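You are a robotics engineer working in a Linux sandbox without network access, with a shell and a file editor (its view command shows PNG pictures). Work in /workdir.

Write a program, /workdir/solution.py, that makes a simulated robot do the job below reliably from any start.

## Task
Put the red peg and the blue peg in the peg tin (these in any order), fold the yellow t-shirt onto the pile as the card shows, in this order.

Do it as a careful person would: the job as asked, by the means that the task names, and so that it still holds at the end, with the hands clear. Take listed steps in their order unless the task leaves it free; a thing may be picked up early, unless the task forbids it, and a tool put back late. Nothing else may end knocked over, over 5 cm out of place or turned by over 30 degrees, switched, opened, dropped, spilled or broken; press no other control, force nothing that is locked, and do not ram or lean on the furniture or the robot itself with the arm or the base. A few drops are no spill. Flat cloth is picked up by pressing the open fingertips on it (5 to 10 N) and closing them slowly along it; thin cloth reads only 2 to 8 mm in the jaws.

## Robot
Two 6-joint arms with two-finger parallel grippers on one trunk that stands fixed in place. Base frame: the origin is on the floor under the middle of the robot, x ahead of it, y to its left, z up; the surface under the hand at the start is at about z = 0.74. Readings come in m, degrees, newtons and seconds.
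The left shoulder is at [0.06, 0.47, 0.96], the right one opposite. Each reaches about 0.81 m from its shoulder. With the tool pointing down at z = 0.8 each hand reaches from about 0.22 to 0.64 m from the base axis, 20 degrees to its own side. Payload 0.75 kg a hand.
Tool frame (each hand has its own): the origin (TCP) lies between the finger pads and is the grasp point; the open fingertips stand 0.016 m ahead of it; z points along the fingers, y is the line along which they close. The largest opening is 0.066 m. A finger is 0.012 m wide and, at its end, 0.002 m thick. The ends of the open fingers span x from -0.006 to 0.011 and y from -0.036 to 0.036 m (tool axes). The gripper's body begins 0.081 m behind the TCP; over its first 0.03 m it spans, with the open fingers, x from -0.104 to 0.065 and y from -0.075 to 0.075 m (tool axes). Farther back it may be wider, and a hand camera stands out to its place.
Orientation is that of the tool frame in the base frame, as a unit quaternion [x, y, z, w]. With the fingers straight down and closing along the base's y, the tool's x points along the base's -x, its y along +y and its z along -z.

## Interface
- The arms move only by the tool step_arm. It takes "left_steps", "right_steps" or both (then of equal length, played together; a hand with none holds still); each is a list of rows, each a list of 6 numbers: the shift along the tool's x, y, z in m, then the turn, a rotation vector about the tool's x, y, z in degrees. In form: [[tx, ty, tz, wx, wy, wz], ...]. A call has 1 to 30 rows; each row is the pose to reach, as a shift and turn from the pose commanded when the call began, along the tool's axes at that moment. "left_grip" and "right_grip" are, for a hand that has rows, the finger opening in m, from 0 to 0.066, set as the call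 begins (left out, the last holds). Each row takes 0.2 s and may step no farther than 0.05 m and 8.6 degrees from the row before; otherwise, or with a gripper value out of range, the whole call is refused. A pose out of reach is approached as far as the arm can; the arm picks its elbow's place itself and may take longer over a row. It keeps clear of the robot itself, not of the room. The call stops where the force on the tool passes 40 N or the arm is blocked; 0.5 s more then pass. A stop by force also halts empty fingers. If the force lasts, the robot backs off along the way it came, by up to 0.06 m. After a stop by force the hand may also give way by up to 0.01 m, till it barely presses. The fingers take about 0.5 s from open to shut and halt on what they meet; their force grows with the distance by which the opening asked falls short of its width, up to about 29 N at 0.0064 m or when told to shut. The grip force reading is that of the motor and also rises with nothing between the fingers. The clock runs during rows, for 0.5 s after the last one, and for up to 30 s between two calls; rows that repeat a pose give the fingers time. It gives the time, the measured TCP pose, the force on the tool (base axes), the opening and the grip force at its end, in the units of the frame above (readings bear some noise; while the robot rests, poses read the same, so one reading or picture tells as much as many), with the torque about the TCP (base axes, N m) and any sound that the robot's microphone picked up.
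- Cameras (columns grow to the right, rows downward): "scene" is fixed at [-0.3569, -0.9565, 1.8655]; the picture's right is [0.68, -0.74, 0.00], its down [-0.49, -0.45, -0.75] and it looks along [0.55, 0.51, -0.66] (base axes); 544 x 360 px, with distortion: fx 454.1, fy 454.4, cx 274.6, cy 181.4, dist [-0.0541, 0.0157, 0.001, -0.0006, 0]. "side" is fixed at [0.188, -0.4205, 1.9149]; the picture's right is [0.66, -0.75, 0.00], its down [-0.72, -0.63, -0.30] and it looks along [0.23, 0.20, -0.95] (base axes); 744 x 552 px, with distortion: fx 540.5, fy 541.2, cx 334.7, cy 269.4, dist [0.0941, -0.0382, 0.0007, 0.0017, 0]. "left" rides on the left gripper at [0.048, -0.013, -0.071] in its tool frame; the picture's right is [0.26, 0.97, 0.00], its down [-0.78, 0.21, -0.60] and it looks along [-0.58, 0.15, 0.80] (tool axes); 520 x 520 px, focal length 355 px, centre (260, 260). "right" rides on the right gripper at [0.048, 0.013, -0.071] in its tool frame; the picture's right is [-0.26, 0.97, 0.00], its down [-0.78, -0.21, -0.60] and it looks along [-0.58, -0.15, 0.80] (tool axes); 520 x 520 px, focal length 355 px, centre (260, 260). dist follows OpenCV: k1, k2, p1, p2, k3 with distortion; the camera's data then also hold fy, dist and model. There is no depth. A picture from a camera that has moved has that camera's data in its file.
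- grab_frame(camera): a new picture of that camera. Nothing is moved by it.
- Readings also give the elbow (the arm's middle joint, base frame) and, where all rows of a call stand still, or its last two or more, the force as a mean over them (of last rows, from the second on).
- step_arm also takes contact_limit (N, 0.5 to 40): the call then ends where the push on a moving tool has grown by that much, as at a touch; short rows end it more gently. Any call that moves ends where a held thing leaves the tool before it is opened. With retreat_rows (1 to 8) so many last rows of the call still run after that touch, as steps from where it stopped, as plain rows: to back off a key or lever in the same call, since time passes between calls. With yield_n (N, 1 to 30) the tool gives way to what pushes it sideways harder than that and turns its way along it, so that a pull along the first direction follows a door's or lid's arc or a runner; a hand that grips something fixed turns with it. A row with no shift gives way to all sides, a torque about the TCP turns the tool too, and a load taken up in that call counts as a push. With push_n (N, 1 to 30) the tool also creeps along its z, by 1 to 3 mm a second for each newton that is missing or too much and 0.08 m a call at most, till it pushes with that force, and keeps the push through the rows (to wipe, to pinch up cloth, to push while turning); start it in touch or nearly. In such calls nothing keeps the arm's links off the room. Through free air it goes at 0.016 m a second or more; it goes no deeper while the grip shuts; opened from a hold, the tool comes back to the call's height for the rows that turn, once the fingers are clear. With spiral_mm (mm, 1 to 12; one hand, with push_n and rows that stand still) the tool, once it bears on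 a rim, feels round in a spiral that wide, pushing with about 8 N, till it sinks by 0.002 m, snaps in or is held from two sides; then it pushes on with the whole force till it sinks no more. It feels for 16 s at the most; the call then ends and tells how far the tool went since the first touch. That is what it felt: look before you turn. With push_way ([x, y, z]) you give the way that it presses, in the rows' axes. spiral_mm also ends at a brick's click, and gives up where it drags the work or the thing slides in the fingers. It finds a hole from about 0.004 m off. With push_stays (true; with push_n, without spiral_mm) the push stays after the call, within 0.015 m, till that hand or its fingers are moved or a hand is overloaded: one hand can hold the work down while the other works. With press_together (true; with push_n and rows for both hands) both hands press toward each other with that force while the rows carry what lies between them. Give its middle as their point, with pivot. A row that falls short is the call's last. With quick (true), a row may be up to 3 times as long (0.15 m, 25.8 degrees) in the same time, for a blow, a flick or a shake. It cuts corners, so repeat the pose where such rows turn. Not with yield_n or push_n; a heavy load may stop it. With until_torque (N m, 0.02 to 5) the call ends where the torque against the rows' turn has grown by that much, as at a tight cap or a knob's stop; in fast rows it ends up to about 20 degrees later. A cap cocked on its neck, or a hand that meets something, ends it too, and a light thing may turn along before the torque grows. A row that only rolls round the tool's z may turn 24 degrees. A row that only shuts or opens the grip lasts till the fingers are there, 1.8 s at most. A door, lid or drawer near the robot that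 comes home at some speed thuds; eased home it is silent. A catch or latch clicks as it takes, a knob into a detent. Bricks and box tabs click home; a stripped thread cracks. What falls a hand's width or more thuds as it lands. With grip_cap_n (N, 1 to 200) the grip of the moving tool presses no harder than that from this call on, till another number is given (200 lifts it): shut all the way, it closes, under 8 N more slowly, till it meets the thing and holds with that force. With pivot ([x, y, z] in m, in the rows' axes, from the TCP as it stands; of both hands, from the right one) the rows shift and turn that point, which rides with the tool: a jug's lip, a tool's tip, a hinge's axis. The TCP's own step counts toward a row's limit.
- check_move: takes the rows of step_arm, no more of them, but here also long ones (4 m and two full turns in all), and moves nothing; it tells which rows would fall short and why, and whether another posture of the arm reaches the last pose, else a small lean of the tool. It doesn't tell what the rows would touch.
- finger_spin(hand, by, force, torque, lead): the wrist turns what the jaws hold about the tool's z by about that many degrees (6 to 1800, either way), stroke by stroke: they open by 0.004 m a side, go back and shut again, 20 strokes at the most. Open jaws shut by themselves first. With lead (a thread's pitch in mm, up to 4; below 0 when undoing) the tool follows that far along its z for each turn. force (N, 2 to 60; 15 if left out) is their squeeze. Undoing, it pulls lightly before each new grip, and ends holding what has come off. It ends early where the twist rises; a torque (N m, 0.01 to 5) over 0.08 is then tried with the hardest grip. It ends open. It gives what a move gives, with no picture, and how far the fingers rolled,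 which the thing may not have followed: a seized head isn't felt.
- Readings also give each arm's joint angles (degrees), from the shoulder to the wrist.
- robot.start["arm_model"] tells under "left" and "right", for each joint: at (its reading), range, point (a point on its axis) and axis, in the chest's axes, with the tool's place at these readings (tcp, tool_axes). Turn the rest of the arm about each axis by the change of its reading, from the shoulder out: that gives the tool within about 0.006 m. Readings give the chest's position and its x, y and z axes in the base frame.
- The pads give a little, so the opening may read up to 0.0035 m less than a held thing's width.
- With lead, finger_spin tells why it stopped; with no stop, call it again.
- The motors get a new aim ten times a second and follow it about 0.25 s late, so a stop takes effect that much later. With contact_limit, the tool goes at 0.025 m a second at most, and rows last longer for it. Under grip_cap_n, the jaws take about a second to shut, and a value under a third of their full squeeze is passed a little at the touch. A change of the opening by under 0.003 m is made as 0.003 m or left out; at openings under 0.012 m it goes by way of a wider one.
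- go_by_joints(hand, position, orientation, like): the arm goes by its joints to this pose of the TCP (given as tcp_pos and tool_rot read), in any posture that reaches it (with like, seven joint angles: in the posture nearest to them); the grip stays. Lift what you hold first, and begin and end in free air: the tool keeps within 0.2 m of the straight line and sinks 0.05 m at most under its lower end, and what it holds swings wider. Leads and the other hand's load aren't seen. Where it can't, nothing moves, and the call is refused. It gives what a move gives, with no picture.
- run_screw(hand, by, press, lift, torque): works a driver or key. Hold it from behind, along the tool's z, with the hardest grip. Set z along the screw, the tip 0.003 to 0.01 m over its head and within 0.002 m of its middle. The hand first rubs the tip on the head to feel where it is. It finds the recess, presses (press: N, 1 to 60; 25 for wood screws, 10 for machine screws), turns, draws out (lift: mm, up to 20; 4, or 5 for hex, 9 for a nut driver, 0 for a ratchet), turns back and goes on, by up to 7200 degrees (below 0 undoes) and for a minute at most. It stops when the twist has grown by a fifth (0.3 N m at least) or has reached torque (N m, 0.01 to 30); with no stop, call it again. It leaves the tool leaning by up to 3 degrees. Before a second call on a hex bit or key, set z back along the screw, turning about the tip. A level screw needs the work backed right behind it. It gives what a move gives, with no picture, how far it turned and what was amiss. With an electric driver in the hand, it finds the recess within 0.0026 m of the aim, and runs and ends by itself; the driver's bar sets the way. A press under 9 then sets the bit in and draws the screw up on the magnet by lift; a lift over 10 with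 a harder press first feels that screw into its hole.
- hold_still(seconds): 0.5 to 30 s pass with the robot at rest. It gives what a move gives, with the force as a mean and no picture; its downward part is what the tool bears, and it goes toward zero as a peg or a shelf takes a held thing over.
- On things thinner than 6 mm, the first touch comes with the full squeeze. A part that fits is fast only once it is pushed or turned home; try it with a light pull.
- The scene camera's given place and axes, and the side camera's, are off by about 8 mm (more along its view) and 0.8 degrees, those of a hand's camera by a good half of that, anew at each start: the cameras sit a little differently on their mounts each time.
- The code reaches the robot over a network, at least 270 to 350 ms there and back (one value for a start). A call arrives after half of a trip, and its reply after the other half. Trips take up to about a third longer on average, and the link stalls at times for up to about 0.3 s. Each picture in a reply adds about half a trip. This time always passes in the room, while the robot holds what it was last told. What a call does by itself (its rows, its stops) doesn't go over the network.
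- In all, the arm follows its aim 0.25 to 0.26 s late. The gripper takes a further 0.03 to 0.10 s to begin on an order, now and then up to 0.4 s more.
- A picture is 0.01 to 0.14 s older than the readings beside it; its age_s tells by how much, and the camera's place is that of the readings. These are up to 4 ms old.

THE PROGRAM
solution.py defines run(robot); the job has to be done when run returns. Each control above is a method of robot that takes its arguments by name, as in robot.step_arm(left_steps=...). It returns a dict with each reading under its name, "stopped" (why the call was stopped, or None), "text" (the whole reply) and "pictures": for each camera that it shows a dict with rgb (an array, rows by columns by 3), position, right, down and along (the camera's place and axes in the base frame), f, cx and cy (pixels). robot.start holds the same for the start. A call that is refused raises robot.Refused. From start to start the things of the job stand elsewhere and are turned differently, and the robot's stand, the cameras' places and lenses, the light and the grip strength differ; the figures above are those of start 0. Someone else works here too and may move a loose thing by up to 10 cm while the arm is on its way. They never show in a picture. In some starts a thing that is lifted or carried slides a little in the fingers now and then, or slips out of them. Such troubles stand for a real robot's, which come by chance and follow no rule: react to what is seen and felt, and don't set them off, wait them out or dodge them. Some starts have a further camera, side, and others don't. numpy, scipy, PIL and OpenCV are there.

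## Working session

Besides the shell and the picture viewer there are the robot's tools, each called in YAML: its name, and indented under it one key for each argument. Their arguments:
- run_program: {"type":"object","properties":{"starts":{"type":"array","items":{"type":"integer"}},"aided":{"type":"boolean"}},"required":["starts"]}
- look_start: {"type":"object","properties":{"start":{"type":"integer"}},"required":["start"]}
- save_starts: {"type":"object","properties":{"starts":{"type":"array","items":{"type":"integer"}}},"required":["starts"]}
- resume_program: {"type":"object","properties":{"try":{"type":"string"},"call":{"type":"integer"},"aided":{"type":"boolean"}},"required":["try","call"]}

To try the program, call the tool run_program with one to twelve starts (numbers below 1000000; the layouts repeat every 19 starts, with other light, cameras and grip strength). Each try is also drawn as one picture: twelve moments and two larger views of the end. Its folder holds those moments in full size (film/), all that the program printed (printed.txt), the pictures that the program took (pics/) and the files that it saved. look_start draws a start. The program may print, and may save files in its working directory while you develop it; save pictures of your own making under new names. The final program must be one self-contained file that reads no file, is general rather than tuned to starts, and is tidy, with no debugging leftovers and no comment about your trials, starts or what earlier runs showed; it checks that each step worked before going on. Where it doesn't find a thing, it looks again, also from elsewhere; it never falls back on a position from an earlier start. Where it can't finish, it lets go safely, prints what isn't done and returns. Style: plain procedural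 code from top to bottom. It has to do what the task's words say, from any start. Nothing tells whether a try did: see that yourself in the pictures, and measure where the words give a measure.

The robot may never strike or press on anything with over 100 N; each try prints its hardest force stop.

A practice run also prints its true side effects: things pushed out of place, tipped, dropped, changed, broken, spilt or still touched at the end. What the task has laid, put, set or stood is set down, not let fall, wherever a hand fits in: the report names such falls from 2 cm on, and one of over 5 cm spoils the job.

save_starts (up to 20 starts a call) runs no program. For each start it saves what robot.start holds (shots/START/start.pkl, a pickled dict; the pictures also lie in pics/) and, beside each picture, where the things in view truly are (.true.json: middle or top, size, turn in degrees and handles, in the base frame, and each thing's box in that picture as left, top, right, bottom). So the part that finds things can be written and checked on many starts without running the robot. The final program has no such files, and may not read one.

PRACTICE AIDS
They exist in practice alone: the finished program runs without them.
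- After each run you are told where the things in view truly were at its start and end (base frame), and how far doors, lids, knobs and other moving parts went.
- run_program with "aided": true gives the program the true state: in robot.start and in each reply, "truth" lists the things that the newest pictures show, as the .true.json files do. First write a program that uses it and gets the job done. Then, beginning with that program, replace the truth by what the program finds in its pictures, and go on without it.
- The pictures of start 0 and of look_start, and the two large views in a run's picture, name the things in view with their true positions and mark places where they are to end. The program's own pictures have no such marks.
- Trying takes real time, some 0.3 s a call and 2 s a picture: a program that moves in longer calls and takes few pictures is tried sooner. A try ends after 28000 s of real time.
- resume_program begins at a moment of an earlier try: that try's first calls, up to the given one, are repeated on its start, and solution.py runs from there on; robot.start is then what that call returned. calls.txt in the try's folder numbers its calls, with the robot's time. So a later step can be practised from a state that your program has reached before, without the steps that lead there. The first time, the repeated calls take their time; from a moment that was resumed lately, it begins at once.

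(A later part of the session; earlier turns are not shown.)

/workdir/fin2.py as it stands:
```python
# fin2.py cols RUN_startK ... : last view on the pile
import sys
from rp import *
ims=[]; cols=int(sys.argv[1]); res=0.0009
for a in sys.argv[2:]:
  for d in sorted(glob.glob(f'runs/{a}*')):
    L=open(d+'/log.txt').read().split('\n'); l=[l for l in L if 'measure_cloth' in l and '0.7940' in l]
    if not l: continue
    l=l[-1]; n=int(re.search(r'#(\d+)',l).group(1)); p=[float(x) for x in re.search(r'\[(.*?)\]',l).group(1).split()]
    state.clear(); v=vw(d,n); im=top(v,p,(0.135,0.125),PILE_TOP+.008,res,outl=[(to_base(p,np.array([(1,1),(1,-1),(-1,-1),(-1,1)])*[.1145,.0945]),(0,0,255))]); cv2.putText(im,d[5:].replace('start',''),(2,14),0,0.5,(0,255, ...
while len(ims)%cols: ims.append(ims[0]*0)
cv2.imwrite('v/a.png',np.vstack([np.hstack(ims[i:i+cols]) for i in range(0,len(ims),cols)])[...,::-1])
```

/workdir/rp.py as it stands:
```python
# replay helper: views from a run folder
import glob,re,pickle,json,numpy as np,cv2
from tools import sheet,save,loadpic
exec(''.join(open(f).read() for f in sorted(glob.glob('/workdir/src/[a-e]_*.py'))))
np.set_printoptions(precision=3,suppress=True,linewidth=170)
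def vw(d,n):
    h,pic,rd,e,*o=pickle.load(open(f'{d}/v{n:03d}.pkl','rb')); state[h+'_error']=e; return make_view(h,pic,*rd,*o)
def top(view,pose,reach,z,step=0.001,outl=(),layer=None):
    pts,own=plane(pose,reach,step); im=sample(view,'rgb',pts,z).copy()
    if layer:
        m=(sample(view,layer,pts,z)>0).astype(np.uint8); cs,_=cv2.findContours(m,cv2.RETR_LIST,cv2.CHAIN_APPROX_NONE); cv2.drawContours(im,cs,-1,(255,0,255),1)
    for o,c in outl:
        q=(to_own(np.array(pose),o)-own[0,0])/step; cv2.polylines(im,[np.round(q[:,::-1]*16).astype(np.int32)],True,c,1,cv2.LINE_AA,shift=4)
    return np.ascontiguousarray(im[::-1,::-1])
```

```bash
cd /workdir && for d in runs/058_*; do echo $d; grep -E "FINAL|plan_tug|STOP" $d/log.txt | grep -v "left the tool" | cut -c1-170; done; python3 fin2.py 4 058
```

```text
runs/058_start1349
FINAL [2. 4.] 0.0 [222. 181.] 0.853 askew 4
runs/058_start1350
FINAL [3. 3.] -2.0 [221. 178.] 0.864 askew 7
runs/058_start1354
FINAL [6. 6.] -1.5 [215. 186.] 0.837 askew 8
runs/058_start1359
FINAL [4. 5.] -8.5 [221. 183.] 0.848 askew 22
342.3 #212 plan_tug([ 0.486 -0.609  4.969],[0.221 0.183],[ 0.483 -0.615 13.469]) -> ([-0.111  0.055],180,[-0.012 -0.02 ])
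FINAL [-1.  3.] -2.5 [224. 181.] 0.848 askew 8
runs/058_start1361
FINAL [ 4. -4.] -0.5 [213. 167.] 0.827 askew 5
runs/058_start1362
FINAL [5. 5.] -4.0 [220. 193.] 0.822 askew 13
runs/058_start1363
FINAL [10. 12.] -7.5 [214. 177.] 0.816 askew 27
362.3 #219 plan_tug([ 0.418 -0.644  3.495],[0.214 0.177],[ 0.41  -0.657 10.995]) -> ([-0.064 -0.088],-90,[ 0.005 -0.026])
FINAL [ 8. -1.] 0.5 [216. 174.] 0.931 askew 8
runs/058_start1364
FINAL [ 4. -3.] 1.5 [225. 190.] 0.945 askew 7
runs/058_start1366
runs/058_start1367
      mv t=66.3 #41 p=[0.5389 0.0534 0.8381] d=[0 0 0] F=[-3.5, 3.6, 1.6] gap=0.0661 STOP Noneleft hand out of reach, approached as far as the arm can: row 4 (row 4: join
      mv t=67.4 #42 p=[0.5396 0.0522 0.8378] d=[0 0 0] F=[-2.7, 2.7, 3.2] gap=0.0661 STOP Noneleft hand out of reach, approached as far as the arm can: row 1 (row 1: join
      mv t=233.8 #136 p=[ 0.3737 -0.2769  0.7585] d=[0 0 0] F=[2.1, 0.7, 1.8] gap=0.0364 STOP stopped in row 1 (right hand): the force on the tool passed its limit at 40 
FINAL [ 7. 13.] -4.5 [218. 185.] 0.953 askew 22
365.6 #211 plan_tug([ 0.509 -0.655 25.251],[0.218 0.185],[ 0.509 -0.67  29.751]) -> ([-0.065 -0.092],-90,[ 0.   -0.02])
FINAL [3. 2.] 1.5 [223. 184.] 0.86 askew 5
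runs/058_start1373
      mv t=44.9 #28 p=[0.2728 0.1535 0.7572] d=[0 0 0] F=[1.0, -1.7, -1.8] gap=0.0248 STOP stopped in row 1 (left hand): the force on the tool passed its limit at 40 N (t
      mv t=237.6 #153 p=[ 0.2952 -0.3375  0.7604] d=[0 0 0] F=[5.3, 2.7, 1.9] gap=0.0255 STOP stopped in row 1 (right hand): the force on the tool passed its limit at 44 
FINAL [5. 0.] 3.5 [216. 187.] 0.94 askew 11
runs/058_start1392
      mv t=251.2 #154 p=[ 0.2829 -0.3325  0.7605] d=[0 0 0] F=[5.7, 2.4, 2.6] gap=0.0227 STOP stopped in row 1 (right hand): the force on the tool passed its limit at 46 
FINAL [-2. -2.] 6.5 [226. 182.] 0.934 askew 15
```

View /workdir/v/a.png

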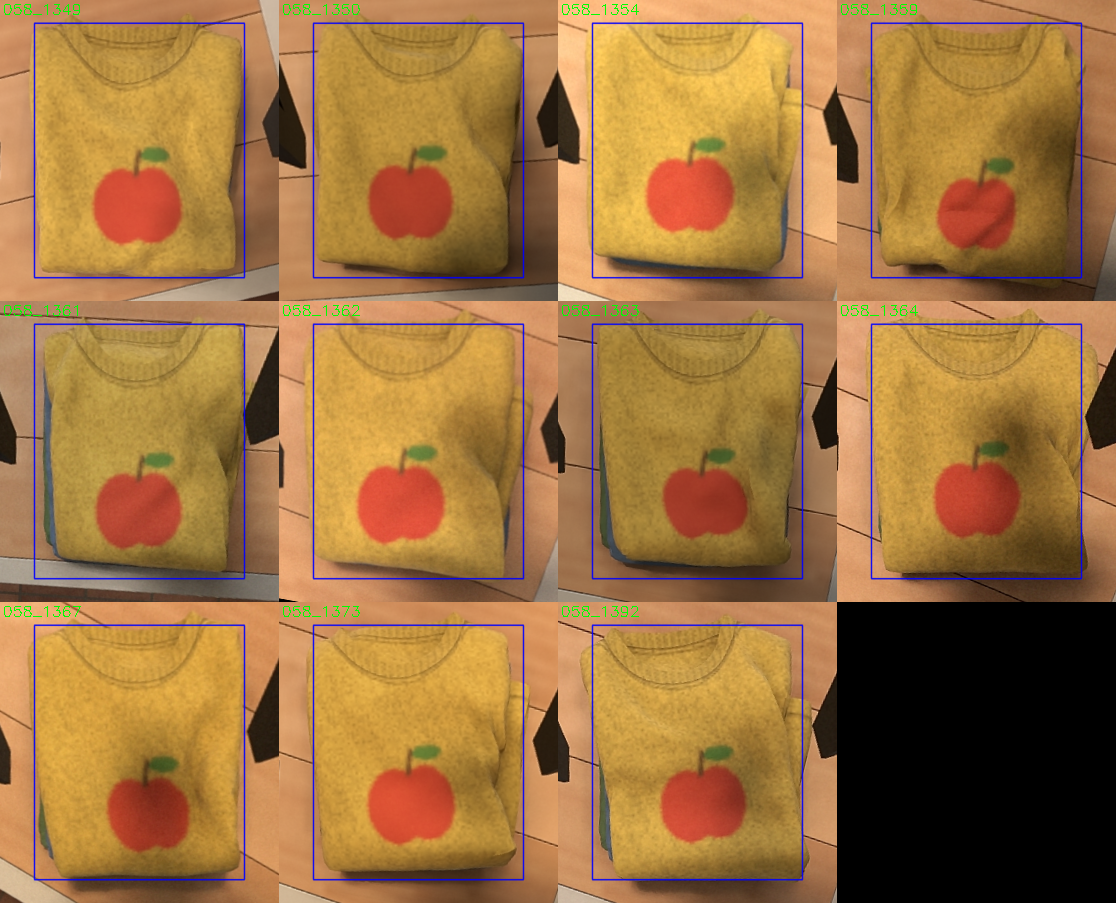

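```bash
cd /workdir && ls runs | tail -15 && cat runs/058_start1366/log.txt | tail -80 && cat runs/058_start1366/printed.txt
```

```text
057_start1339
057_start1341
057_start1346
058_start1349
058_start1350
058_start1354
058_start1359
058_start1361
058_start1362
058_start1363
058_start1364
058_start1366
058_start1367
058_start1373
058_start1392
56.1 #38 carry_peg([  0.33    0.06  281.021],[  0.497   0.122 -88.788],0.0120) -> [0.502 0.128 0.818]
      mv t=57.3 #39 p=[0.4948 0.1592 0.8273] d=[-2  3 -9] F=[-5.1, 3.4, -2.6] gap=0.0659  
57.3 #40 find_tin(view,[  0.497   0.122 -88.788],0.1200) -> [ 0.497  0.123 90.863]
57.3 #40 in_tin(view,red,[  0.497   0.123 -89.137]) -> [0.023 0.011]
      mv t=60.1 #41 p=[0.3452 0.1418 1.0203] d=[  1  -1 -12] F=[0.0, -0.1, -4.3] gap=0.0659  
60.1 #42 find_peg(view,blue,(0.4400,0.1200),(0.2500,0.3600)) -> [  0.397   0.131 122.868]
      mv t=62.6 #43 p=[0.3844 0.1504 0.8279] d=[ 1 -2  7] F=[1.3, -1.3, 2.9] gap=0.0659  
62.6 #44 find_peg(view,blue,[  0.397   0.131 122.868],0.1500) -> [  0.396   0.13  125.119]
      mv t=64.3 #45 p=[0.3927 0.1326 0.8056] d=[-3  2  2] F=[-5.4, 6.5, 1.8] gap=0.042  
      mv t=65.5 #46 p=[0.3953 0.1303 0.7921] d=[-2  2  1] F=[-5.6, 6.3, 3.2] gap=0.042  
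      mv t=66.7 #47 p=[0.3965 0.1293 0.7817] d=[-1  1  3] F=[-3.8, 3.7, 2.8] gap=0.042  
      mv t=67.7 #48 p=[0.3975 0.1281 0.7756] d=[ 1 -1  4] F=[-1.3, 0.4, 2.5] gap=0.042  
      mv t=68.9 #49 p=[0.3984 0.1274 0.7617] d=[ 3 -3  6] F=[3.0, -2.7, 3.9] gap=0.042  
68.9 #49 lower_to([0.396 0.13  0.743],#) -> 0.0027
      mv t=70.6 #50 p=[0.3985 0.1273 0.7607] d=[ 3 -3  5] F=[1.6, -1.9, 4.8] gap=0.0149  
      mv t=72.2 #51 p=[0.3942 0.1309 0.8235] d=[ -4   4 -11] F=[-0.5, 0.7, -4.2] gap=0.0147  
      mv t=74.3 #52 p=[0.5572 0.1803 0.87  ] d=[-1  1 -1] F=[-14.7, 7.2, 0.0] gap=0.0147  
74.3 #53 tin_stayed([  0.497   0.123 -89.137],#) -> True
      mv t=76.6 #54 p=[0.4888 0.1221 0.8154] d=[ 1 -1  6] F=[3.1, -1.5, 2.2] gap=0.0147  
      mv t=77.8 #55 p=[0.4891 0.122  0.7989] d=[ 2 -2  5] F=[2.9, -2.5, 3.7] gap=0.0147  
      mv t=79.0 #56 p=[0.4885 0.1223 0.7855] d=[ 2 -2  5] F=[3.3, -0.8, 3.3] gap=0.0147  
      mv t=80.0 #57 p=[0.4866 0.1232 0.7772] d=[ 4 -2  2] F=[5.4, -3.8, 1.5] gap=0.0147  
      mv t=81.3 #58 p=[0.4852 0.123  0.7675] d=[ 4 -2  6] F=[-1.8, 1.9, 5.3] gap=0.0147  
81.3 #58 lower_to([0.481 0.123 0.749],#,[0.485 0.123 0.749]) -> 0.0028
      mv t=82.7 #59 p=[0.4847 0.123  0.7656] d=[ 3 -2  4] F=[-1.2, 1.7, 2.4] gap=0.0229  
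      mv t=84.2 #60 p=[0.481  0.1251 0.8172] d=[ -4   2 -18] F=[0.4, -0.3, -4.5] gap=0.0229  
84.2 #60 carry_peg([  0.396   0.13  125.119],[  0.497   0.123 -89.137],-0.0153) -> [0.481 0.125 0.817]
      mv t=85.7 #61 p=[0.4932 0.1574 0.8247] d=[ -3  -1 -11] F=[13.3, -8.5, -2.5] gap=0.0657  
85.7 #62 find_tin(view,[  0.497   0.123 -89.137],0.1200) -> [ 0.493  0.125 90.495]
85.7 #62 in_tin(view,red,[  0.493   0.125 -89.505]) -> [0.023 0.021]
85.7 #62 in_tin(view,blue,[  0.493   0.125 -89.505]) -> [-0.032 -0.012]
      mv t=89.5 #63 p=[0.3423 0.429  1.057 ] d=[ 2 -1 -3] F=[6.7, -0.4, 2.9] gap=0.0657  
      mv t=91.5 #64 p=[ 0.3158 -0.229   1.1402] d=[ 0 -2  0] F=[-6.6, -6.6, -7.0] gap=0.0659  
91.5 #65 find_shirt(view) -> [ 0.312 -0.233  0.394]
      mv t=95.2 #66 p=[ 0.5884 -0.4418  0.852 ] d=[-6  2 -4] F=[-12.6, -1.5, 1.3] gap=0.0659  
95.2 #67 find_sleeve(view,[ 0.312 -0.233  0.394],-1) -> [ 0.312 -0.226  0.394]
      mv t=98.5 #68 p=[ 0.4813 -0.0801  0.9291] d=[-1  1 -1] F=[-12.3, -12.9, -3.0] gap=0.0659  
      mv t=101.0 #70 p=[ 0.3963 -0.1971  1.104 ] d=[  1   2 -11] F=[0.2, 0.2, -4.8] gap=0.0659  
101.0 #71 find_shirt(view) -> [ 0.308 -0.228  0.548]
ERR right [-1.3539 -5.0144 -3.6529]
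101.0 #71 calibrate[..] -> [ 0.304 -0.235  2.27 ]
      mv t=105.2 #72 p=[ 0.4304 -0.6171  1.0677] d=[-3  0 -4] F=[-10.6, 4.4, -4.5] gap=0.0659  
105.2 #73 find_pile(view) -> [ 0.454 -0.615 13.581]
      mv t=107.8 #74 p=[ 0.4366 -0.5962  0.9837] d=[  0   2 -11] F=[13.0, -2.5, 1.8] gap=0.0659  
107.8 #75 find_pile(view) -> [ 0.459 -0.612 14.991]
      mv t=111.0 #76 p=[ 0.3478 -0.3821  0.824 ] d=[3 4 3] F=[2.1, -0.4, 4.2] gap=0.0659  
111.0 #77 edge_offset(view,[ 0.346 -0.401  0.74 ],-87.7302,0.7420) -> 0.0020
      mv t=113.0 #78 p=[ 0.3489 -0.3929  0.7885] d=[3 5 2] F=[2.0, 1.3, 4.0] gap=0.0399  
      mv t=114.2 #79 p=[ 0.3476 -0.3932  0.7709] d=[2 4 3] F=[2.7, 1.2, 3.7] gap=0.0399  
      mv t=115.7 #80 p=[ 0.3468 -0.3949  0.7584] d=[3 6 4] F=[2.0, 1.2, 4.3] gap=0.0401  
      mv t=116.7 #81 p=[ 0.347  -0.3949  0.7575] d=[3 6 5] F=[-2.4, -0.2, 13.9] gap=0.0399  
116.7 #81 press([ 0.346 -0.398  0.756],#,6) -> [-0.001 -0.003 -0.004]
      mv t=118.3 #82 p=[ 0.3468 -0.3803  0.7577] d=[4 1 5] F=[-4.7, -5.5, 13.2] gap=0.0395  
      mv t=120.1 #83 p=[ 0.3467 -0.3746  0.7569] d=[3 6 5] F=[0.6, 1.1, 9.4] gap=0.0  
      mv t=121.5 #84 p=[ 0.3408 -0.3779  0.7682] d=[-2  3 -4] F=[1.4, -0.3, -6.6] gap=0.0399  
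      mv t=122.7 #85 p=[ 0.339  -0.3788  0.8173] d=[-4  2 -5] F=[-1.6, -0.7, -5.4] gap=0.0399  
      mv t=124.2 #86 p=[ 0.3447 -0.3831  0.8181] d=[ 0  3 -3] F=[7.5, 2.9, -3.8] gap=0.0659  
124.2 #87 edge_offset(view,[ 0.346 -0.401  0.74 ],-87.7302,0.7420) -> -0.0090
      mv t=126.2 #88 p=[ 0.3473 -0.3813  0.7892] d=[2 5 3] F=[1.5, 1.2, 4.8] gap=0.0399  
      mv t=127.5 #89 p=[ 0.3479 -0.3817  0.7717] d=[3 5 4] F=[1.6, 0.8, 3.2] gap=0.0399  
      mv t=128.9 #90 p=[ 0.3461 -0.3839  0.7578] d=[3 6 3] F=[1.9, 0.4, 6.0] gap=0.0401  
      mv t=129.9 #91 p=[ 0.3462 -0.3838  0.7573] d=[3 6 5] F=[-2.0, 0.4, 13.9] gap=0.0399  
129.9 #91 press([ 0.345 -0.387  0.756],#,6) -> [-0.002 -0.003 -0.004]
      mv t=131.6 #92 p=[ 0.3462 -0.3701  0.7577] d=[4 0 5] F=[-5.4, -5.8, 16.6] gap=0.0393  
      mv t=133.3 #93 p=[ 0.3444 -0.3644  0.7569] d=[2 6 4] F=[-3.0, -1.0, 11.4] gap=0.0  
      mv t=134.8 #94 p=[ 0.3386 -0.3694  0.7676] d=[-4  1 -5] F=[0.6, 0.3, -6.4] gap=0.0399  
      mv t=136.0 #95 p=[ 0.3377 -0.369   0.8177] d=[-5  1 -5] F=[-1.6, -1.5, -5.1] gap=0.0399  
      mv t=137.5 #96 p=[ 0.3446 -0.3816  0.819 ] d=[ 0  4 -2] F=[7.4, 2.1, -2.4] gap=0.0659  
137.5 #97 edge_offset(view,[ 0.346 -0.401  0.74 ],-87.7302,0.7420) -> -0.0210
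      mv t=139.0 #98 p=[ 0.3471 -0.3709  0.7897] d=[3 4 4] F=[3.0, -0.2, 3.6] gap=0.0399  
      mv t=140.2 #99 p=[ 0.3463 -0.3702  0.7713] d=[2 5 3] F=[1.8, 1.2, 4.8] gap=0.0399  
      mv t=141.6 #100 p=[ 0.3463 -0.3722  0.7581] d=[3 6 4] F=[2.5, 1.6, 4.7] gap=0.0399  
      mv t=142.7 #101 p=[ 0.3465 -0.3721  0.7572] d=[3 6 5] F=[-2.8, -0.2, 15.9] gap=0.0399  
142.7 #101 press([ 0.345 -0.375  0.756],#,6) -> [-0.001 -0.003 -0.004]
      mv t=144.2 #102 p=[ 0.345  -0.3589  0.7578] d=[ 2 -1  6] F=[-4.9, -6.5, 12.3] gap=0.0395  
      mv t=146.1 #103 p=[ 0.3432 -0.3537  0.757 ] d=[1 4 5] F=[-4.3, -1.2, 9.8] gap=0.0  
      mv t=147.5 #104 p=[ 0.3377 -0.3581  0.7675] d=[-5  0 -4] F=[-0.5, -1.2, -5.7] gap=0.0399  
      mv t=148.7 #105 p=[ 0.3381 -0.3578  0.8161] d=[-5  0 -6] F=[-1.0, -0.6, -5.0] gap=0.0399  
148.7 #105 fold_corner([ 0.304 -0.235  2.27 ],-1) -> False
      mv t=150.9 #106 p=[ 0.3379 -0.4282  1.0524] d=[-2  2 -8] F=[0.3, -0.4, -4.9] gap=0.0659  
Not done: the t-shirt's sides are not folded in.
```

```bash
cd /workdir && wc -l src/* && cat src/e_shirt.py
```

```text
   44 src/a_head.py
  302 src/b_see.py
  163 src/c_move.py
  160 src/d_pegs.py
  465 src/e_shirt.py
   76 src/z_dev.py
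 1210 total


# ---------------------------------------------------------------- shirt

FOLD_LINE = 0.086                               # the sides fold this far from the shirt's middle
CORNER_TRAVEL = 0.139                           # a corner of the hem is carried this far inward
HEM_TRAVEL = 0.34                               # and its middle this far toward the collar
# The hem's way: share of the distance, height, tilt of the hand.
HEM_WAY = [(0.04, 0.025, 3), (0.2, 0.07, -12), (0.4, 0.125, -25), (0.6, 0.145, -25), (0.8, 0.125, -20),
           (0.93, 0.08, -10), (1, 0.03, 0)]
# The fingertips' way in smoothing: place, height.
COMB_WAY = [(-0.11, 0.045), (-0.08, 0.022), (-0.05, 0.008), (-0.02, 0), (0.015, 0), (0.055, 0), (0.1, 0), (0.115, 0.04)]
# The pinched edge's way in turning over: up (share of the width, height), then across the pile (place, height).
TURN_RISE = [(0, 0.005), (0.08, 0.03), (0.35, 0.08), (0.7, 0.128), (1, 0.155)]
TURN_ACROSS = [(0.115, 0.145), (0.02, 0.12), (-0.04, 0.092)]
LAYING_OFFSET = np.array([0.006, 0.001])        # the hand aims this far off its mark on the pile,
LAYING_DRIFT = np.array([0.002, -0.001])        # and this much more for each degree that its wrist is off sideways
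TURN_DISTANCE = 0.27                            # between the middles of the folded shirt and the pile before that
FOLDED_SIZE = np.array([0.218, 0.18])
CORNERS = np.array([(1, 1), (1, -1), (-1, -1), (-1, 1)]) * FOLDED_SIZE / 2
WEIGHT = np.array([-0.01, 0.0])                 # the folded shirt's middle of weight,
SPREAD = 0.076                                  # and how far its weight lies from there on the mean
# Where its edges hold all its layers together: outward heading, share of the way from the edge's middle.
TUG_PLACES = [*product((180, -90), np.linspace(-0.3, 0.3, 7)), (90, 0.2), (90, 0.3)]
CLOSING = (0.05, 0.035, 0.022)                  # the stages in which the fingers close on the folded shirt
TOLERANCE = 0.025


def arc(start, end, first, last, rise, count):
    """Fingertip poses along a half ellipse from one point to another."""
    shares = np.linspace(0, 1, count + 1)[1:]
    return [tips_at(start + (end - start) * (1 - np.cos(np.pi * s)) / 2 + UP * rise * np.sin(np.pi * s),
                    between(first, last, (1 - np.cos(np.pi * s)) / 2)) for s in shares]


def holds_cloth():
    return gap("right") > 0.0012


def carry(path, step):
    """Takes the pinched cloth along a path, going on more slowly after a stop.  Tells whether it is still held."""
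    for _ in range(3):
        if move("right", path, step=step):
            break
        nearest = int(np.argmin([np.linalg.norm(position - reading("right")[0]) for position, _ in path]))
        path, step = path[min(nearest + 1, len(path) - 1):], 0.6 * step
    return holds_cloth()


def let_go(shift, opening):
    """Opens the right hand a little and brushes the fingers off the cloth."""
    position, orientation = aim("right")
    move("right", [(position, orientation), (position + shift, orientation)], step=0.011, grip=opening)
    position, orientation = aim("right")
    move("right", [(position + UP * 0.05, orientation)], step=0.03)


def survey(pose, u, distance):
    return look("right", on(pose, u, 0), distance, pose[2] + 8)


def close_edge(edge, outward, orientation, z):
    """Looks at an edge of the cloth from just over it and gives where it really is."""
    view = hover("right", edge - 0.015 * way(outward), orientation, 0.065)
    offset = edge_offset(view, edge, outward, z)
    return edge if offset is None else edge + offset * way(outward)


def pinch_edge(edge, inward, orientation, follow, stages):
    """With one finger on the table just outside an edge and one on the cloth, scoops up all its layers.

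    While the fingers close, the hand follows the inner one by this share.  Gives the point where they meet.
    """
    across = orientation[:, 1] * -np.sign(orientation[:, 1] @ inward)

    def outer_tip(width):
        return edge + inward * ((OPEN - width) * -(across @ inward) * follow - 0.008)

    def stance(width, offset):
        return tips_at(outer_tip(width) - across * width / 2 + offset, orientation)

    move("right", [stance(OPEN, UP * 0.03)], grip=OPEN)
    offset = press(*stance(OPEN, 0), 5.5)
    for width in stages:
        move("right", [stance(width, offset)], step=0.02, grip=width)
        offset = offset + UP * softness(edge) * max(state["reply"]["right_force"][2] - 15, 0)
    move("right", [stance(0.006, offset)], step=0.02, grip=0.0, hold=2)
    return outer_tip(0.006)


def pinch_flat(grip, inward, orientation):
    """Lays the open fingertips astride a flat edge, sweeps the outer one in to `grip` and pinches there."""
    position = tips_at(grip - 0.02 * inward, orientation)[0]
    move("right", [(position + UP * 0.03, orientation)], grip=0.04)
    offset = press(position, orientation, 6)
    move("right", [(position + offset + 0.02 * inward, orientation)], step=0.007, hold=1)
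    move("right", [], grip=0.0, hold=3)
    if not holds_cloth():
        let_go(UP * 0.02, 0.04)
        return False
    return True


def slide(pose, goal, u, v, height):
    """Lays the open fingertips on the cloth at (u, v) and slides it over the table from one pose to another."""
    start, end = on(pose, u, v, height), on(goal, u, v, height)
    first, last = upright("right", [start, start + UP * 0.05], pose[2]), upright("right", [end], goal[2])
    travel("right", *tips_at(start + UP * 0.045, first))
    move("right", [tips_at(start, first)], step=0.012)
    end = end + 0.008 * (end - start) / max(np.linalg.norm(end - start), 0.02)
    move("right", [tips_at(end, last)], step=0.02, hold=1)
    move("right", [tips_at(end + UP * 0.045, last)], step=0.025)


def over_sleeve(shirt, side):
    """A close view of a sleeve.  side: 1 left, -1 right."""
    heading = shirt[2] + SLEEVE_ANGLE * side
    point = on(shirt, *SLEEVE_GRIP * [1, side]) + 0.02 * way(heading + 90 * side) - 0.03 * way(heading)
    return hover("right", point, upright("right", [point + UP * 0.1], heading), 0.1)


def locate_shirt():
    """Finds the open shirt, and calibrates the right wrist on it."""
    for spot in ((0.42, -0.25), (0.45, -0.1), (0.45, -0.4), (0.55, -0.25)):
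        shirt = find_shirt(look("right", at_height(spot, TABLE), 0.5, 12))
        if shirt is None:
            continue
        close = over_sleeve(shirt, -1)
        near = find_sleeve(close, shirt, -1)
        if near is None:
            continue
        left = look("right", on(near, 0.26, 0.19), 0.3)
        above = survey(near, 0.2, 0.48)
        far = find_shirt(above)
        if far is not None:
            return calibrate([above, close, left], far, near, "yellow", SHIRT, TABLE + 0.002)
    return None


def locate_pile(pile=None):
    """Finds the pile from near by, and first from high above if need be."""
    for spot in (None, (0.44, -0.66), (0.44, -0.52), (0.5, -0.8), (0.58, -0.6)):
        if spot is not None:
            pile = find_pile(look("right", at_height(spot, TABLE), 0.42))
        if pile is not None:
            pile = find_pile(look("right", at_height(pile, PILE_TOP), 0.3, pile[2] + 5))
        if pile is not None:
            return pile
    return None


def fold_corner(shirt, side):
    """Takes a corner of the hem to just beyond the shirt's middle."""
    inward = way(shirt[2] - 90 * side)
    edge = on(shirt, 0.035, 0.167 * side)
    first = upright("right", [edge + UP * z + inward * d for z in (-0.01, 0.06) for d in (0, 0.03)], shirt[2])
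    for _ in range(3):
        grip = close_edge(edge, shirt[2] + 90 * side, first, TABLE + 0.002) + 0.025 * inward
        if pinch_flat(grip, inward, first):
            end = grip + CORNER_TRAVEL * inward + UP * 0.015
            held = carry(arc(grip + UP * 0.006, end, first, upright("right", [end + 0.03 * inward], shirt[2]), 0.03, 6), 0.02)
            let_go(0.03 * inward + UP * 0.004, 0.02)
            return held
    return False


def fold_sleeve(shirt, side):
    """Lays a sleeve, which has swung toward the hem with its corner, on the shirt's middle."""
    seen = turned(shirt, NECK * [1, side], 17 * side)
    for _ in range(3):
        found = find_sleeve(over_sleeve(seen, side), seen, side, range(-18, 19, 3))
        if found is None:
            continue
        seen = found
        heading = seen[2] + SLEEVE_ANGLE * side
        grip, inward = on(seen, *SLEEVE_GRIP * [1, side]), way(heading - 90 * side)
        first = upright("right", [grip - UP * 0.015 - inward * d for d in (0, 0.02)], heading)
        if pinch_flat(grip, inward, first):
            reach = SLEEVE_GRIP[1] - FOLD_LINE
            end = on(shirt, SLEEVE_GRIP[0] - 0.005, (FOLD_LINE - reach + 0.02) * side, 0.017)
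            beyond, brush = end + 0.008 * way(shirt[2]) + UP * 0.007, 0.03 * way(shirt[2] - 90 * side) + UP * 0.004
            last = upright("right", [beyond, end + brush], shirt[2] - SLEEVE_ANGLE * side)
            held = carry(arc(grip + UP * 0.008, beyond, first, last, 0.4 * reach, 8) + [tips_at(end, last)], 0.02)
            let_go(brush, 0.02)
            return held
    return False


def working_place(shirt, pile):
    """Where the half folded shirt should lie so that its left sleeve and its hem are within reach."""
    goal = shirt.copy()
    corners = to_base(pile, FOLDED)
    while (np.linalg.norm(to_base(goal, (0.28, 0.175)) - SHOULDER["right"][:2]) > 0.675
           and to_own(goal, corners)[:, 1].max() < -0.15):
        goal[1] -= 0.005
    return goal


def gather(strip, u, amount):
    """Draws the hem toward the collar by pushing up a loose pleat, while the front finger holds the cloth at u."""
    front, along = on(strip, u, 0, 0.004), way(strip[2])
    orientation = upright("right", [front - 0.04 * along], strip[2], -90)
    travel("right", *tips_at(front - along * OPEN / 2 + UP * 0.04, orientation))
    offset = press(*tips_at(front - along * OPEN / 2, orientation), 5.5)
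    for width in (OPEN - amount / 2, OPEN - amount):
        move("right", [tips_at(front - along * width / 2 + offset, orientation)], step=0.02, grip=width)
    move("right", [tips_at(front - along * width / 2 + UP * 0.05, orientation)], step=0.02)


def close_hem(hem, heading):
    over = upright("right", [hem + 0.015 * way(heading) + UP * 0.065], heading, -90)
    return close_edge(hem, heading + 180, over, TABLE + 0.004)


def fold_hem_up(strip, length):
    """Pinches the hem's middle and rolls it forward, low over the shirt, to the shoulders."""
    hem, along = on(strip, -length / 2, 0.004, 0.001), way(strip[2])
    end = on(strip, HEM_TRAVEL - length / 2, 0.009, 0.001)
    pleat = -0.045 + 0.5 * (0.28 - hem[0])
    for limit in (0.272, 0.26, 0.25):
        if hem[0] > limit:
            break
        gather(strip, pleat, min(0.284 - hem[0], 0.045))
        hem, pleat = close_hem(hem + along * min(0.275 - hem[0], 0.035), strip[2]), pleat - 0.03
    for _ in range(3):
        hem = close_hem(hem, strip[2])
        first = upright("right", [hem + (OPEN / 2 - 0.017) * along], strip[2], -90, 7)
        grip = pinch_edge(hem, along, first, 0.8, OPEN * np.array([0.8, 0.6, 0.4, 0.25]))
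        if gap("right") > 0.002:
            break
        let_go(UP * 0.02, 0.05)
    else:
        return False

    def stop(share, height, tilt):
        point = grip + (end - (grip - hem) - grip) * share + UP * height
        return tips_at(point, upright("right", [point, point + 0.03 * along], strip[2], -90, tilt))

    held = carry([stop(*knot) for knot in HEM_WAY[:3]], 0.03)
    end = end - along * np.clip(18 * (gap("right") - 0.007), 0, 0.04)       # a thick pinch holds more of the length
    held = held and carry([stop(*knot) for knot in HEM_WAY[3:]], 0.03)
    beyond = end - (grip - hem) + 0.05 * along + UP * 0.032
    last = upright("right", [beyond, beyond + UP * 0.05], strip[2], -90)
    move("right", [aim("right"), tips_at(beyond, last)], step=0.011, grip=0.025)
    move("right", [tips_at(beyond + UP * 0.05, last)], step=0.03)
    return held


def comb(pose, height):
    """Draws the open fingertips just over the folded shirt, along a pose's heading, to lay flat what stands up."""
    points = [point for point in (on(pose, u, 0, height + z) for u, z in COMB_WAY) if point[0] > 0.235]
    orientation = upright("right", points, pose[2])
    travel("right", *tips_at(points[0], orientation))
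    for point in points[1:]:
        trail = state["right"][0] - reading("right")[0]
        move("right", [tips_at(point + trail, orientation)], step=0.015)


def turning_place(pile, table_edge):
    """Where the folded shirt should lie before it is turned over: square with the pile, on its left."""
    goal = np.array([*to_base(pile, (0, TURN_DISTANCE)), pile[2]])
    goal[0] += max(0.0, table_edge - to_base(goal, FOLDED)[:, 0].min())
    return goal


def turning_path(packet, width, depth, pile, tilt, slant):
    """Tool poses that stand the folded shirt up on its right edge and draw it, turned over, onto the pile.

    depth: how far inside its left edge it is pinched.  slant: how far the fingers lean back at the end.
    """
    pinch, edge = 0.0004 * slant, -width / 2 - 0.0005 * slant
    du, dv = LAYING_OFFSET + LAYING_DRIFT * state["right_error"][1]
    stops = [(on(packet, pinch, -width / 2 + (width - depth) * (1 - share), z), packet[2], -20 + (20 + slant) * share)
             for share, z in TURN_RISE]
    stops += [(on(pile, pinch + du, v + dv, z), pile[2], slant)
              for v, z in TURN_ACROSS + [(edge + depth, 0.06), (edge - 0.015, 0.07)]]
    return [tips_at(point, leaning(facing(heading, tilt), heading + 90, lean)) for point, heading, lean in stops]


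def turn_onto_pile(packet, width, pile):
    """Pinches the folded shirt's left edge, swings it up and over, and lays it down across the pile."""
    for tilt, slant in sorted(product(range(0, 34, 3), (18, 12, 6, 0)), key=lambda pair: 1.5 * pair[0] - pair[1]):
        path = turning_path(packet, width, 0.028, pile, tilt, slant)
        if all(feasible("right", *pose) for pose in path):
            break
    position, first = path[0]
    pinch, inward = to_own(packet, position + TIP * first[:, 2])[0], way(packet[2] - 90)
    for _ in range(3):
        edge = close_edge(on(packet, pinch, width / 2, 0.001), packet[2] + 90, first, TABLE + 0.008)
        grip = pinch_edge(edge, inward, first, 0.7, CLOSING)
        if gap("right") > 0.004:
            break
        move("right", [(reading("right")[0] + UP * 0.015, first)], step=0.01)
        let_go(UP * 0.02, OPEN)
    else:
        return False
    packet = np.array([*to_base((edge[0], edge[1], packet[2]), (-pinch, -width / 2)), packet[2]])
    path = turning_path(packet, width, (grip - edge) @ inward, pile, tilt, slant)
    held = carry(path[1:-1], 0.03)
    let_go(path[-1][0] - path[-2][0], 0.035)
    return held


def askew(packet, pile):
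    """How far the worst corner of the folded shirt lies from its place on the pile."""
    return np.abs(to_own(pile, to_base(packet, CORNERS)) - CORNERS).max()


def tugged(packet, place, pull):
    """The pose that the folded shirt takes when a place on it is drawn aside, both given in its own frame."""
    lever = np.array([[0, -1], [1, 0]]) @ (place - WEIGHT) / SPREAD
    turn = lever @ pull / (1 + lever @ lever)
    return turned(np.array([*to_base(packet, pull - turn * lever), packet[2]]), WEIGHT, np.degrees(turn / SPREAD))


def plan_tug(packet, size, pile):
    """The place on the shirt's edge, its outward heading and the pull that best square the shirt on the pile.

    The pile has to show beside that place, for the outer finger to stand on.  None if no pull gains much.
    """
    least, plan = askew(packet, pile) - 0.006, None
    for outward, along in TUG_PLACES:
        place = (unit(outward) / 2 + along * unit(outward + 90)) * size
        if (FOLDED_SIZE / 2 * unit(outward) - to_own(pile, to_base(packet, place))) @ unit(outward) < 0.008:
            continue
        for angle, length in product(range(-60, 61, 10), np.arange(0.008, 0.04, 0.003)):
            pull = length * unit(outward + angle)
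            cost = askew(tugged(packet, place - 0.025 * unit(outward), pull), pile) + 0.03 * length + 0.004 * (outward == 180)
            if cost < least:
                least, plan = cost, (place, outward, pull)
    return plan


def tug(packet, place, outward, pull):
    """Pinches an edge of the shirt on the pile and draws it aside."""
    edge, inward = on(packet, *place, PILE_TOP - TABLE + 0.001), -way(packet[2] + outward)
    roll = -90 if outward == 180 else 0
    choices = [leaning(facing(packet[2], tilt, roll), bearing(inward), 7) for tilt in sorted(range(-20, 45), key=abs)]
    first = next((c for c in choices if feasible("right", *tips_at(edge, c))), choices[0])
    last = Rotation.from_euler("z", tugged(packet, place, pull)[2] - packet[2], degrees=True).as_matrix() @ first
    pinch_edge(close_edge(edge, packet[2] + outward, first, PILE_TOP + 0.015), inward, first, 0.8, CLOSING)
    start = reading("right")[0]
    end = start + on(packet, *pull) - on(packet, 0, 0) + 0.004 * inward     # the pinch itself draws the edge out a little
    move("right", [(start + UP * 0.02, first), (end + UP * 0.02, last), (end + UP * 0.008, last)], step=0.01)
    let_go(UP * 0.012 - 0.03 * inward, 0.035)


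def smooth_on(pile):
    """Strokes the shirt on the pile toward the edge by which it was carried."""
    for u, height in ((-0.035, 0.034), (0.035, 0.034), (0, 0.033)):
        comb(np.array([*to_base(pile, (u, 0)), pile[2] - 90]), PILE_TOP - TABLE + height)


def measure_on_pile(pile):
    return measure_cloth(look("right", at_height(pile, PILE_TOP), 0.36, pile[2] + 5), PILE_TOP + 0.012, pile)


def bring_to(packet, goal):
    """Slides the folded shirt till it lies near a pose.  Gives its pose and size, or None."""
    for attempt in range(4):
        found = measure_cloth(survey(packet, 0, 0.36), TABLE + 0.012, packet)
        if found is None:
            return None
        packet, size, _ = found
        if (np.linalg.norm(goal[:2] - packet[:2]) < 0.03 and abs(goal[2] - packet[2]) < 10) or attempt == 3:
            return packet, size
        slide(packet, goal, 0, 0, 0.006)
        packet = goal


def fold_sides_in(shirt, pile):
    """Gives the pose and size of the strip that this leaves, or None."""
    if not (fold_corner(shirt, -1) and fold_sleeve(shirt, -1)):
        return None
    for attempt in range(3):
        shirt = find_shirt(look("right", on(shirt, 0.19, 0.05), 0.48, shirt[2] + 8), -0.04)
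        if shirt is None:
            return None
        goal = working_place(shirt, pile)
        if np.linalg.norm(goal[:2] - shirt[:2]) < 0.018 or attempt == 2:
            break
        for u in (0.33, 0.11):
            slide(shirt, goal, u, -0.04, -0.002)
        shirt = goal
    if not (fold_corner(shirt, 1) and fold_sleeve(shirt, 1)):
        return None
    strip = np.array([*to_base(shirt, (0.22, 0)), shirt[2]])
    return measure_cloth(survey(strip, -0.03, 0.48), TABLE + 0.006, strip)


def fold_shirt():
    """Gives None when the shirt lies folded on the pile, else what is amiss."""
    shirt = locate_shirt()
    if shirt is None:
        return "the t-shirt was not found"
    pile = locate_pile()
    if pile is None:
        return "the pile was not found"

    found = fold_sides_in(shirt, pile)
    if found is None or found[1][1] > FOLDED_SIZE[1] + TOLERANCE:
        return "the t-shirt's sides are not folded in"
    strip, size, _ = found

    if not fold_hem_up(strip, size[0]):
        return "the t-shirt's hem could not be held"
    goal = turning_place(pile, shirt[0] - 0.02)
    found = bring_to(np.array([*to_base(strip, (0.11, 0)), strip[2]]), goal)
    for ahead, height in ((0, 0.032), (0.02, 0.028)):
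        if found is not None:
            comb(np.array([*to_base(found[0], (ahead, 0)), found[0][2]]), height)
            found = bring_to(found[0], goal)
    if found is None or np.any(found[1] > FOLDED_SIZE + [2 * TOLERANCE, TOLERANCE]):
        return "the t-shirt's hem is not folded up"
    packet, size = found

    pile = locate_pile(pile)
    if pile is None:
        return "the pile was not found again"
    if not turn_onto_pile(packet, size[1], pile):
        return "the folded t-shirt could not be held"
    smooth_on(pile)
    found = measure_on_pile(pile)
    for _ in range(2):
        plan = None if found is None or askew(found[0], pile) < 0.016 else plan_tug(*found[:2], pile)
        if plan is None:
            break
        tug(found[0], *plan)
        found = measure_on_pile(pile)
    if found is None:
        return "the folded t-shirt is not on the pile"
    if askew(found[0], pile) > TOLERANCE or np.abs(found[1] - FOLDED_SIZE).max() > TOLERANCE:
        return "the folded t-shirt does not lie square on the pile"
    return None


# ---------------------------------------------------------------- the job

def park(hand):
    travel(hand, np.array([0.34, -0.43 * MIRROR[hand], 1.06]), facing(0))


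def run(robot):
    state.clear()
    state.update(robot=robot, reply=robot.start)
    for hand in SHOULDER:
        state[hand] = reading(hand)
        if hand in robot.start["pictures"]:
            make_view(hand, robot.start["pictures"][hand], *reading(hand))

    park("left")
    shirt = locate_shirt()
    park("right")
    if shirt is not None:
        calibrate_left(shirt)

    missing = put_pegs_in_tin()
    park("left")
    if missing:
        print("Not done: the tin lacks the " + " and the ".join(missing) + " peg, and the t-shirt is not folded.")
        return

    problem = fold_shirt()
    park("right")
    print("Done." if problem is None else "Not done: " + problem + ".")
```

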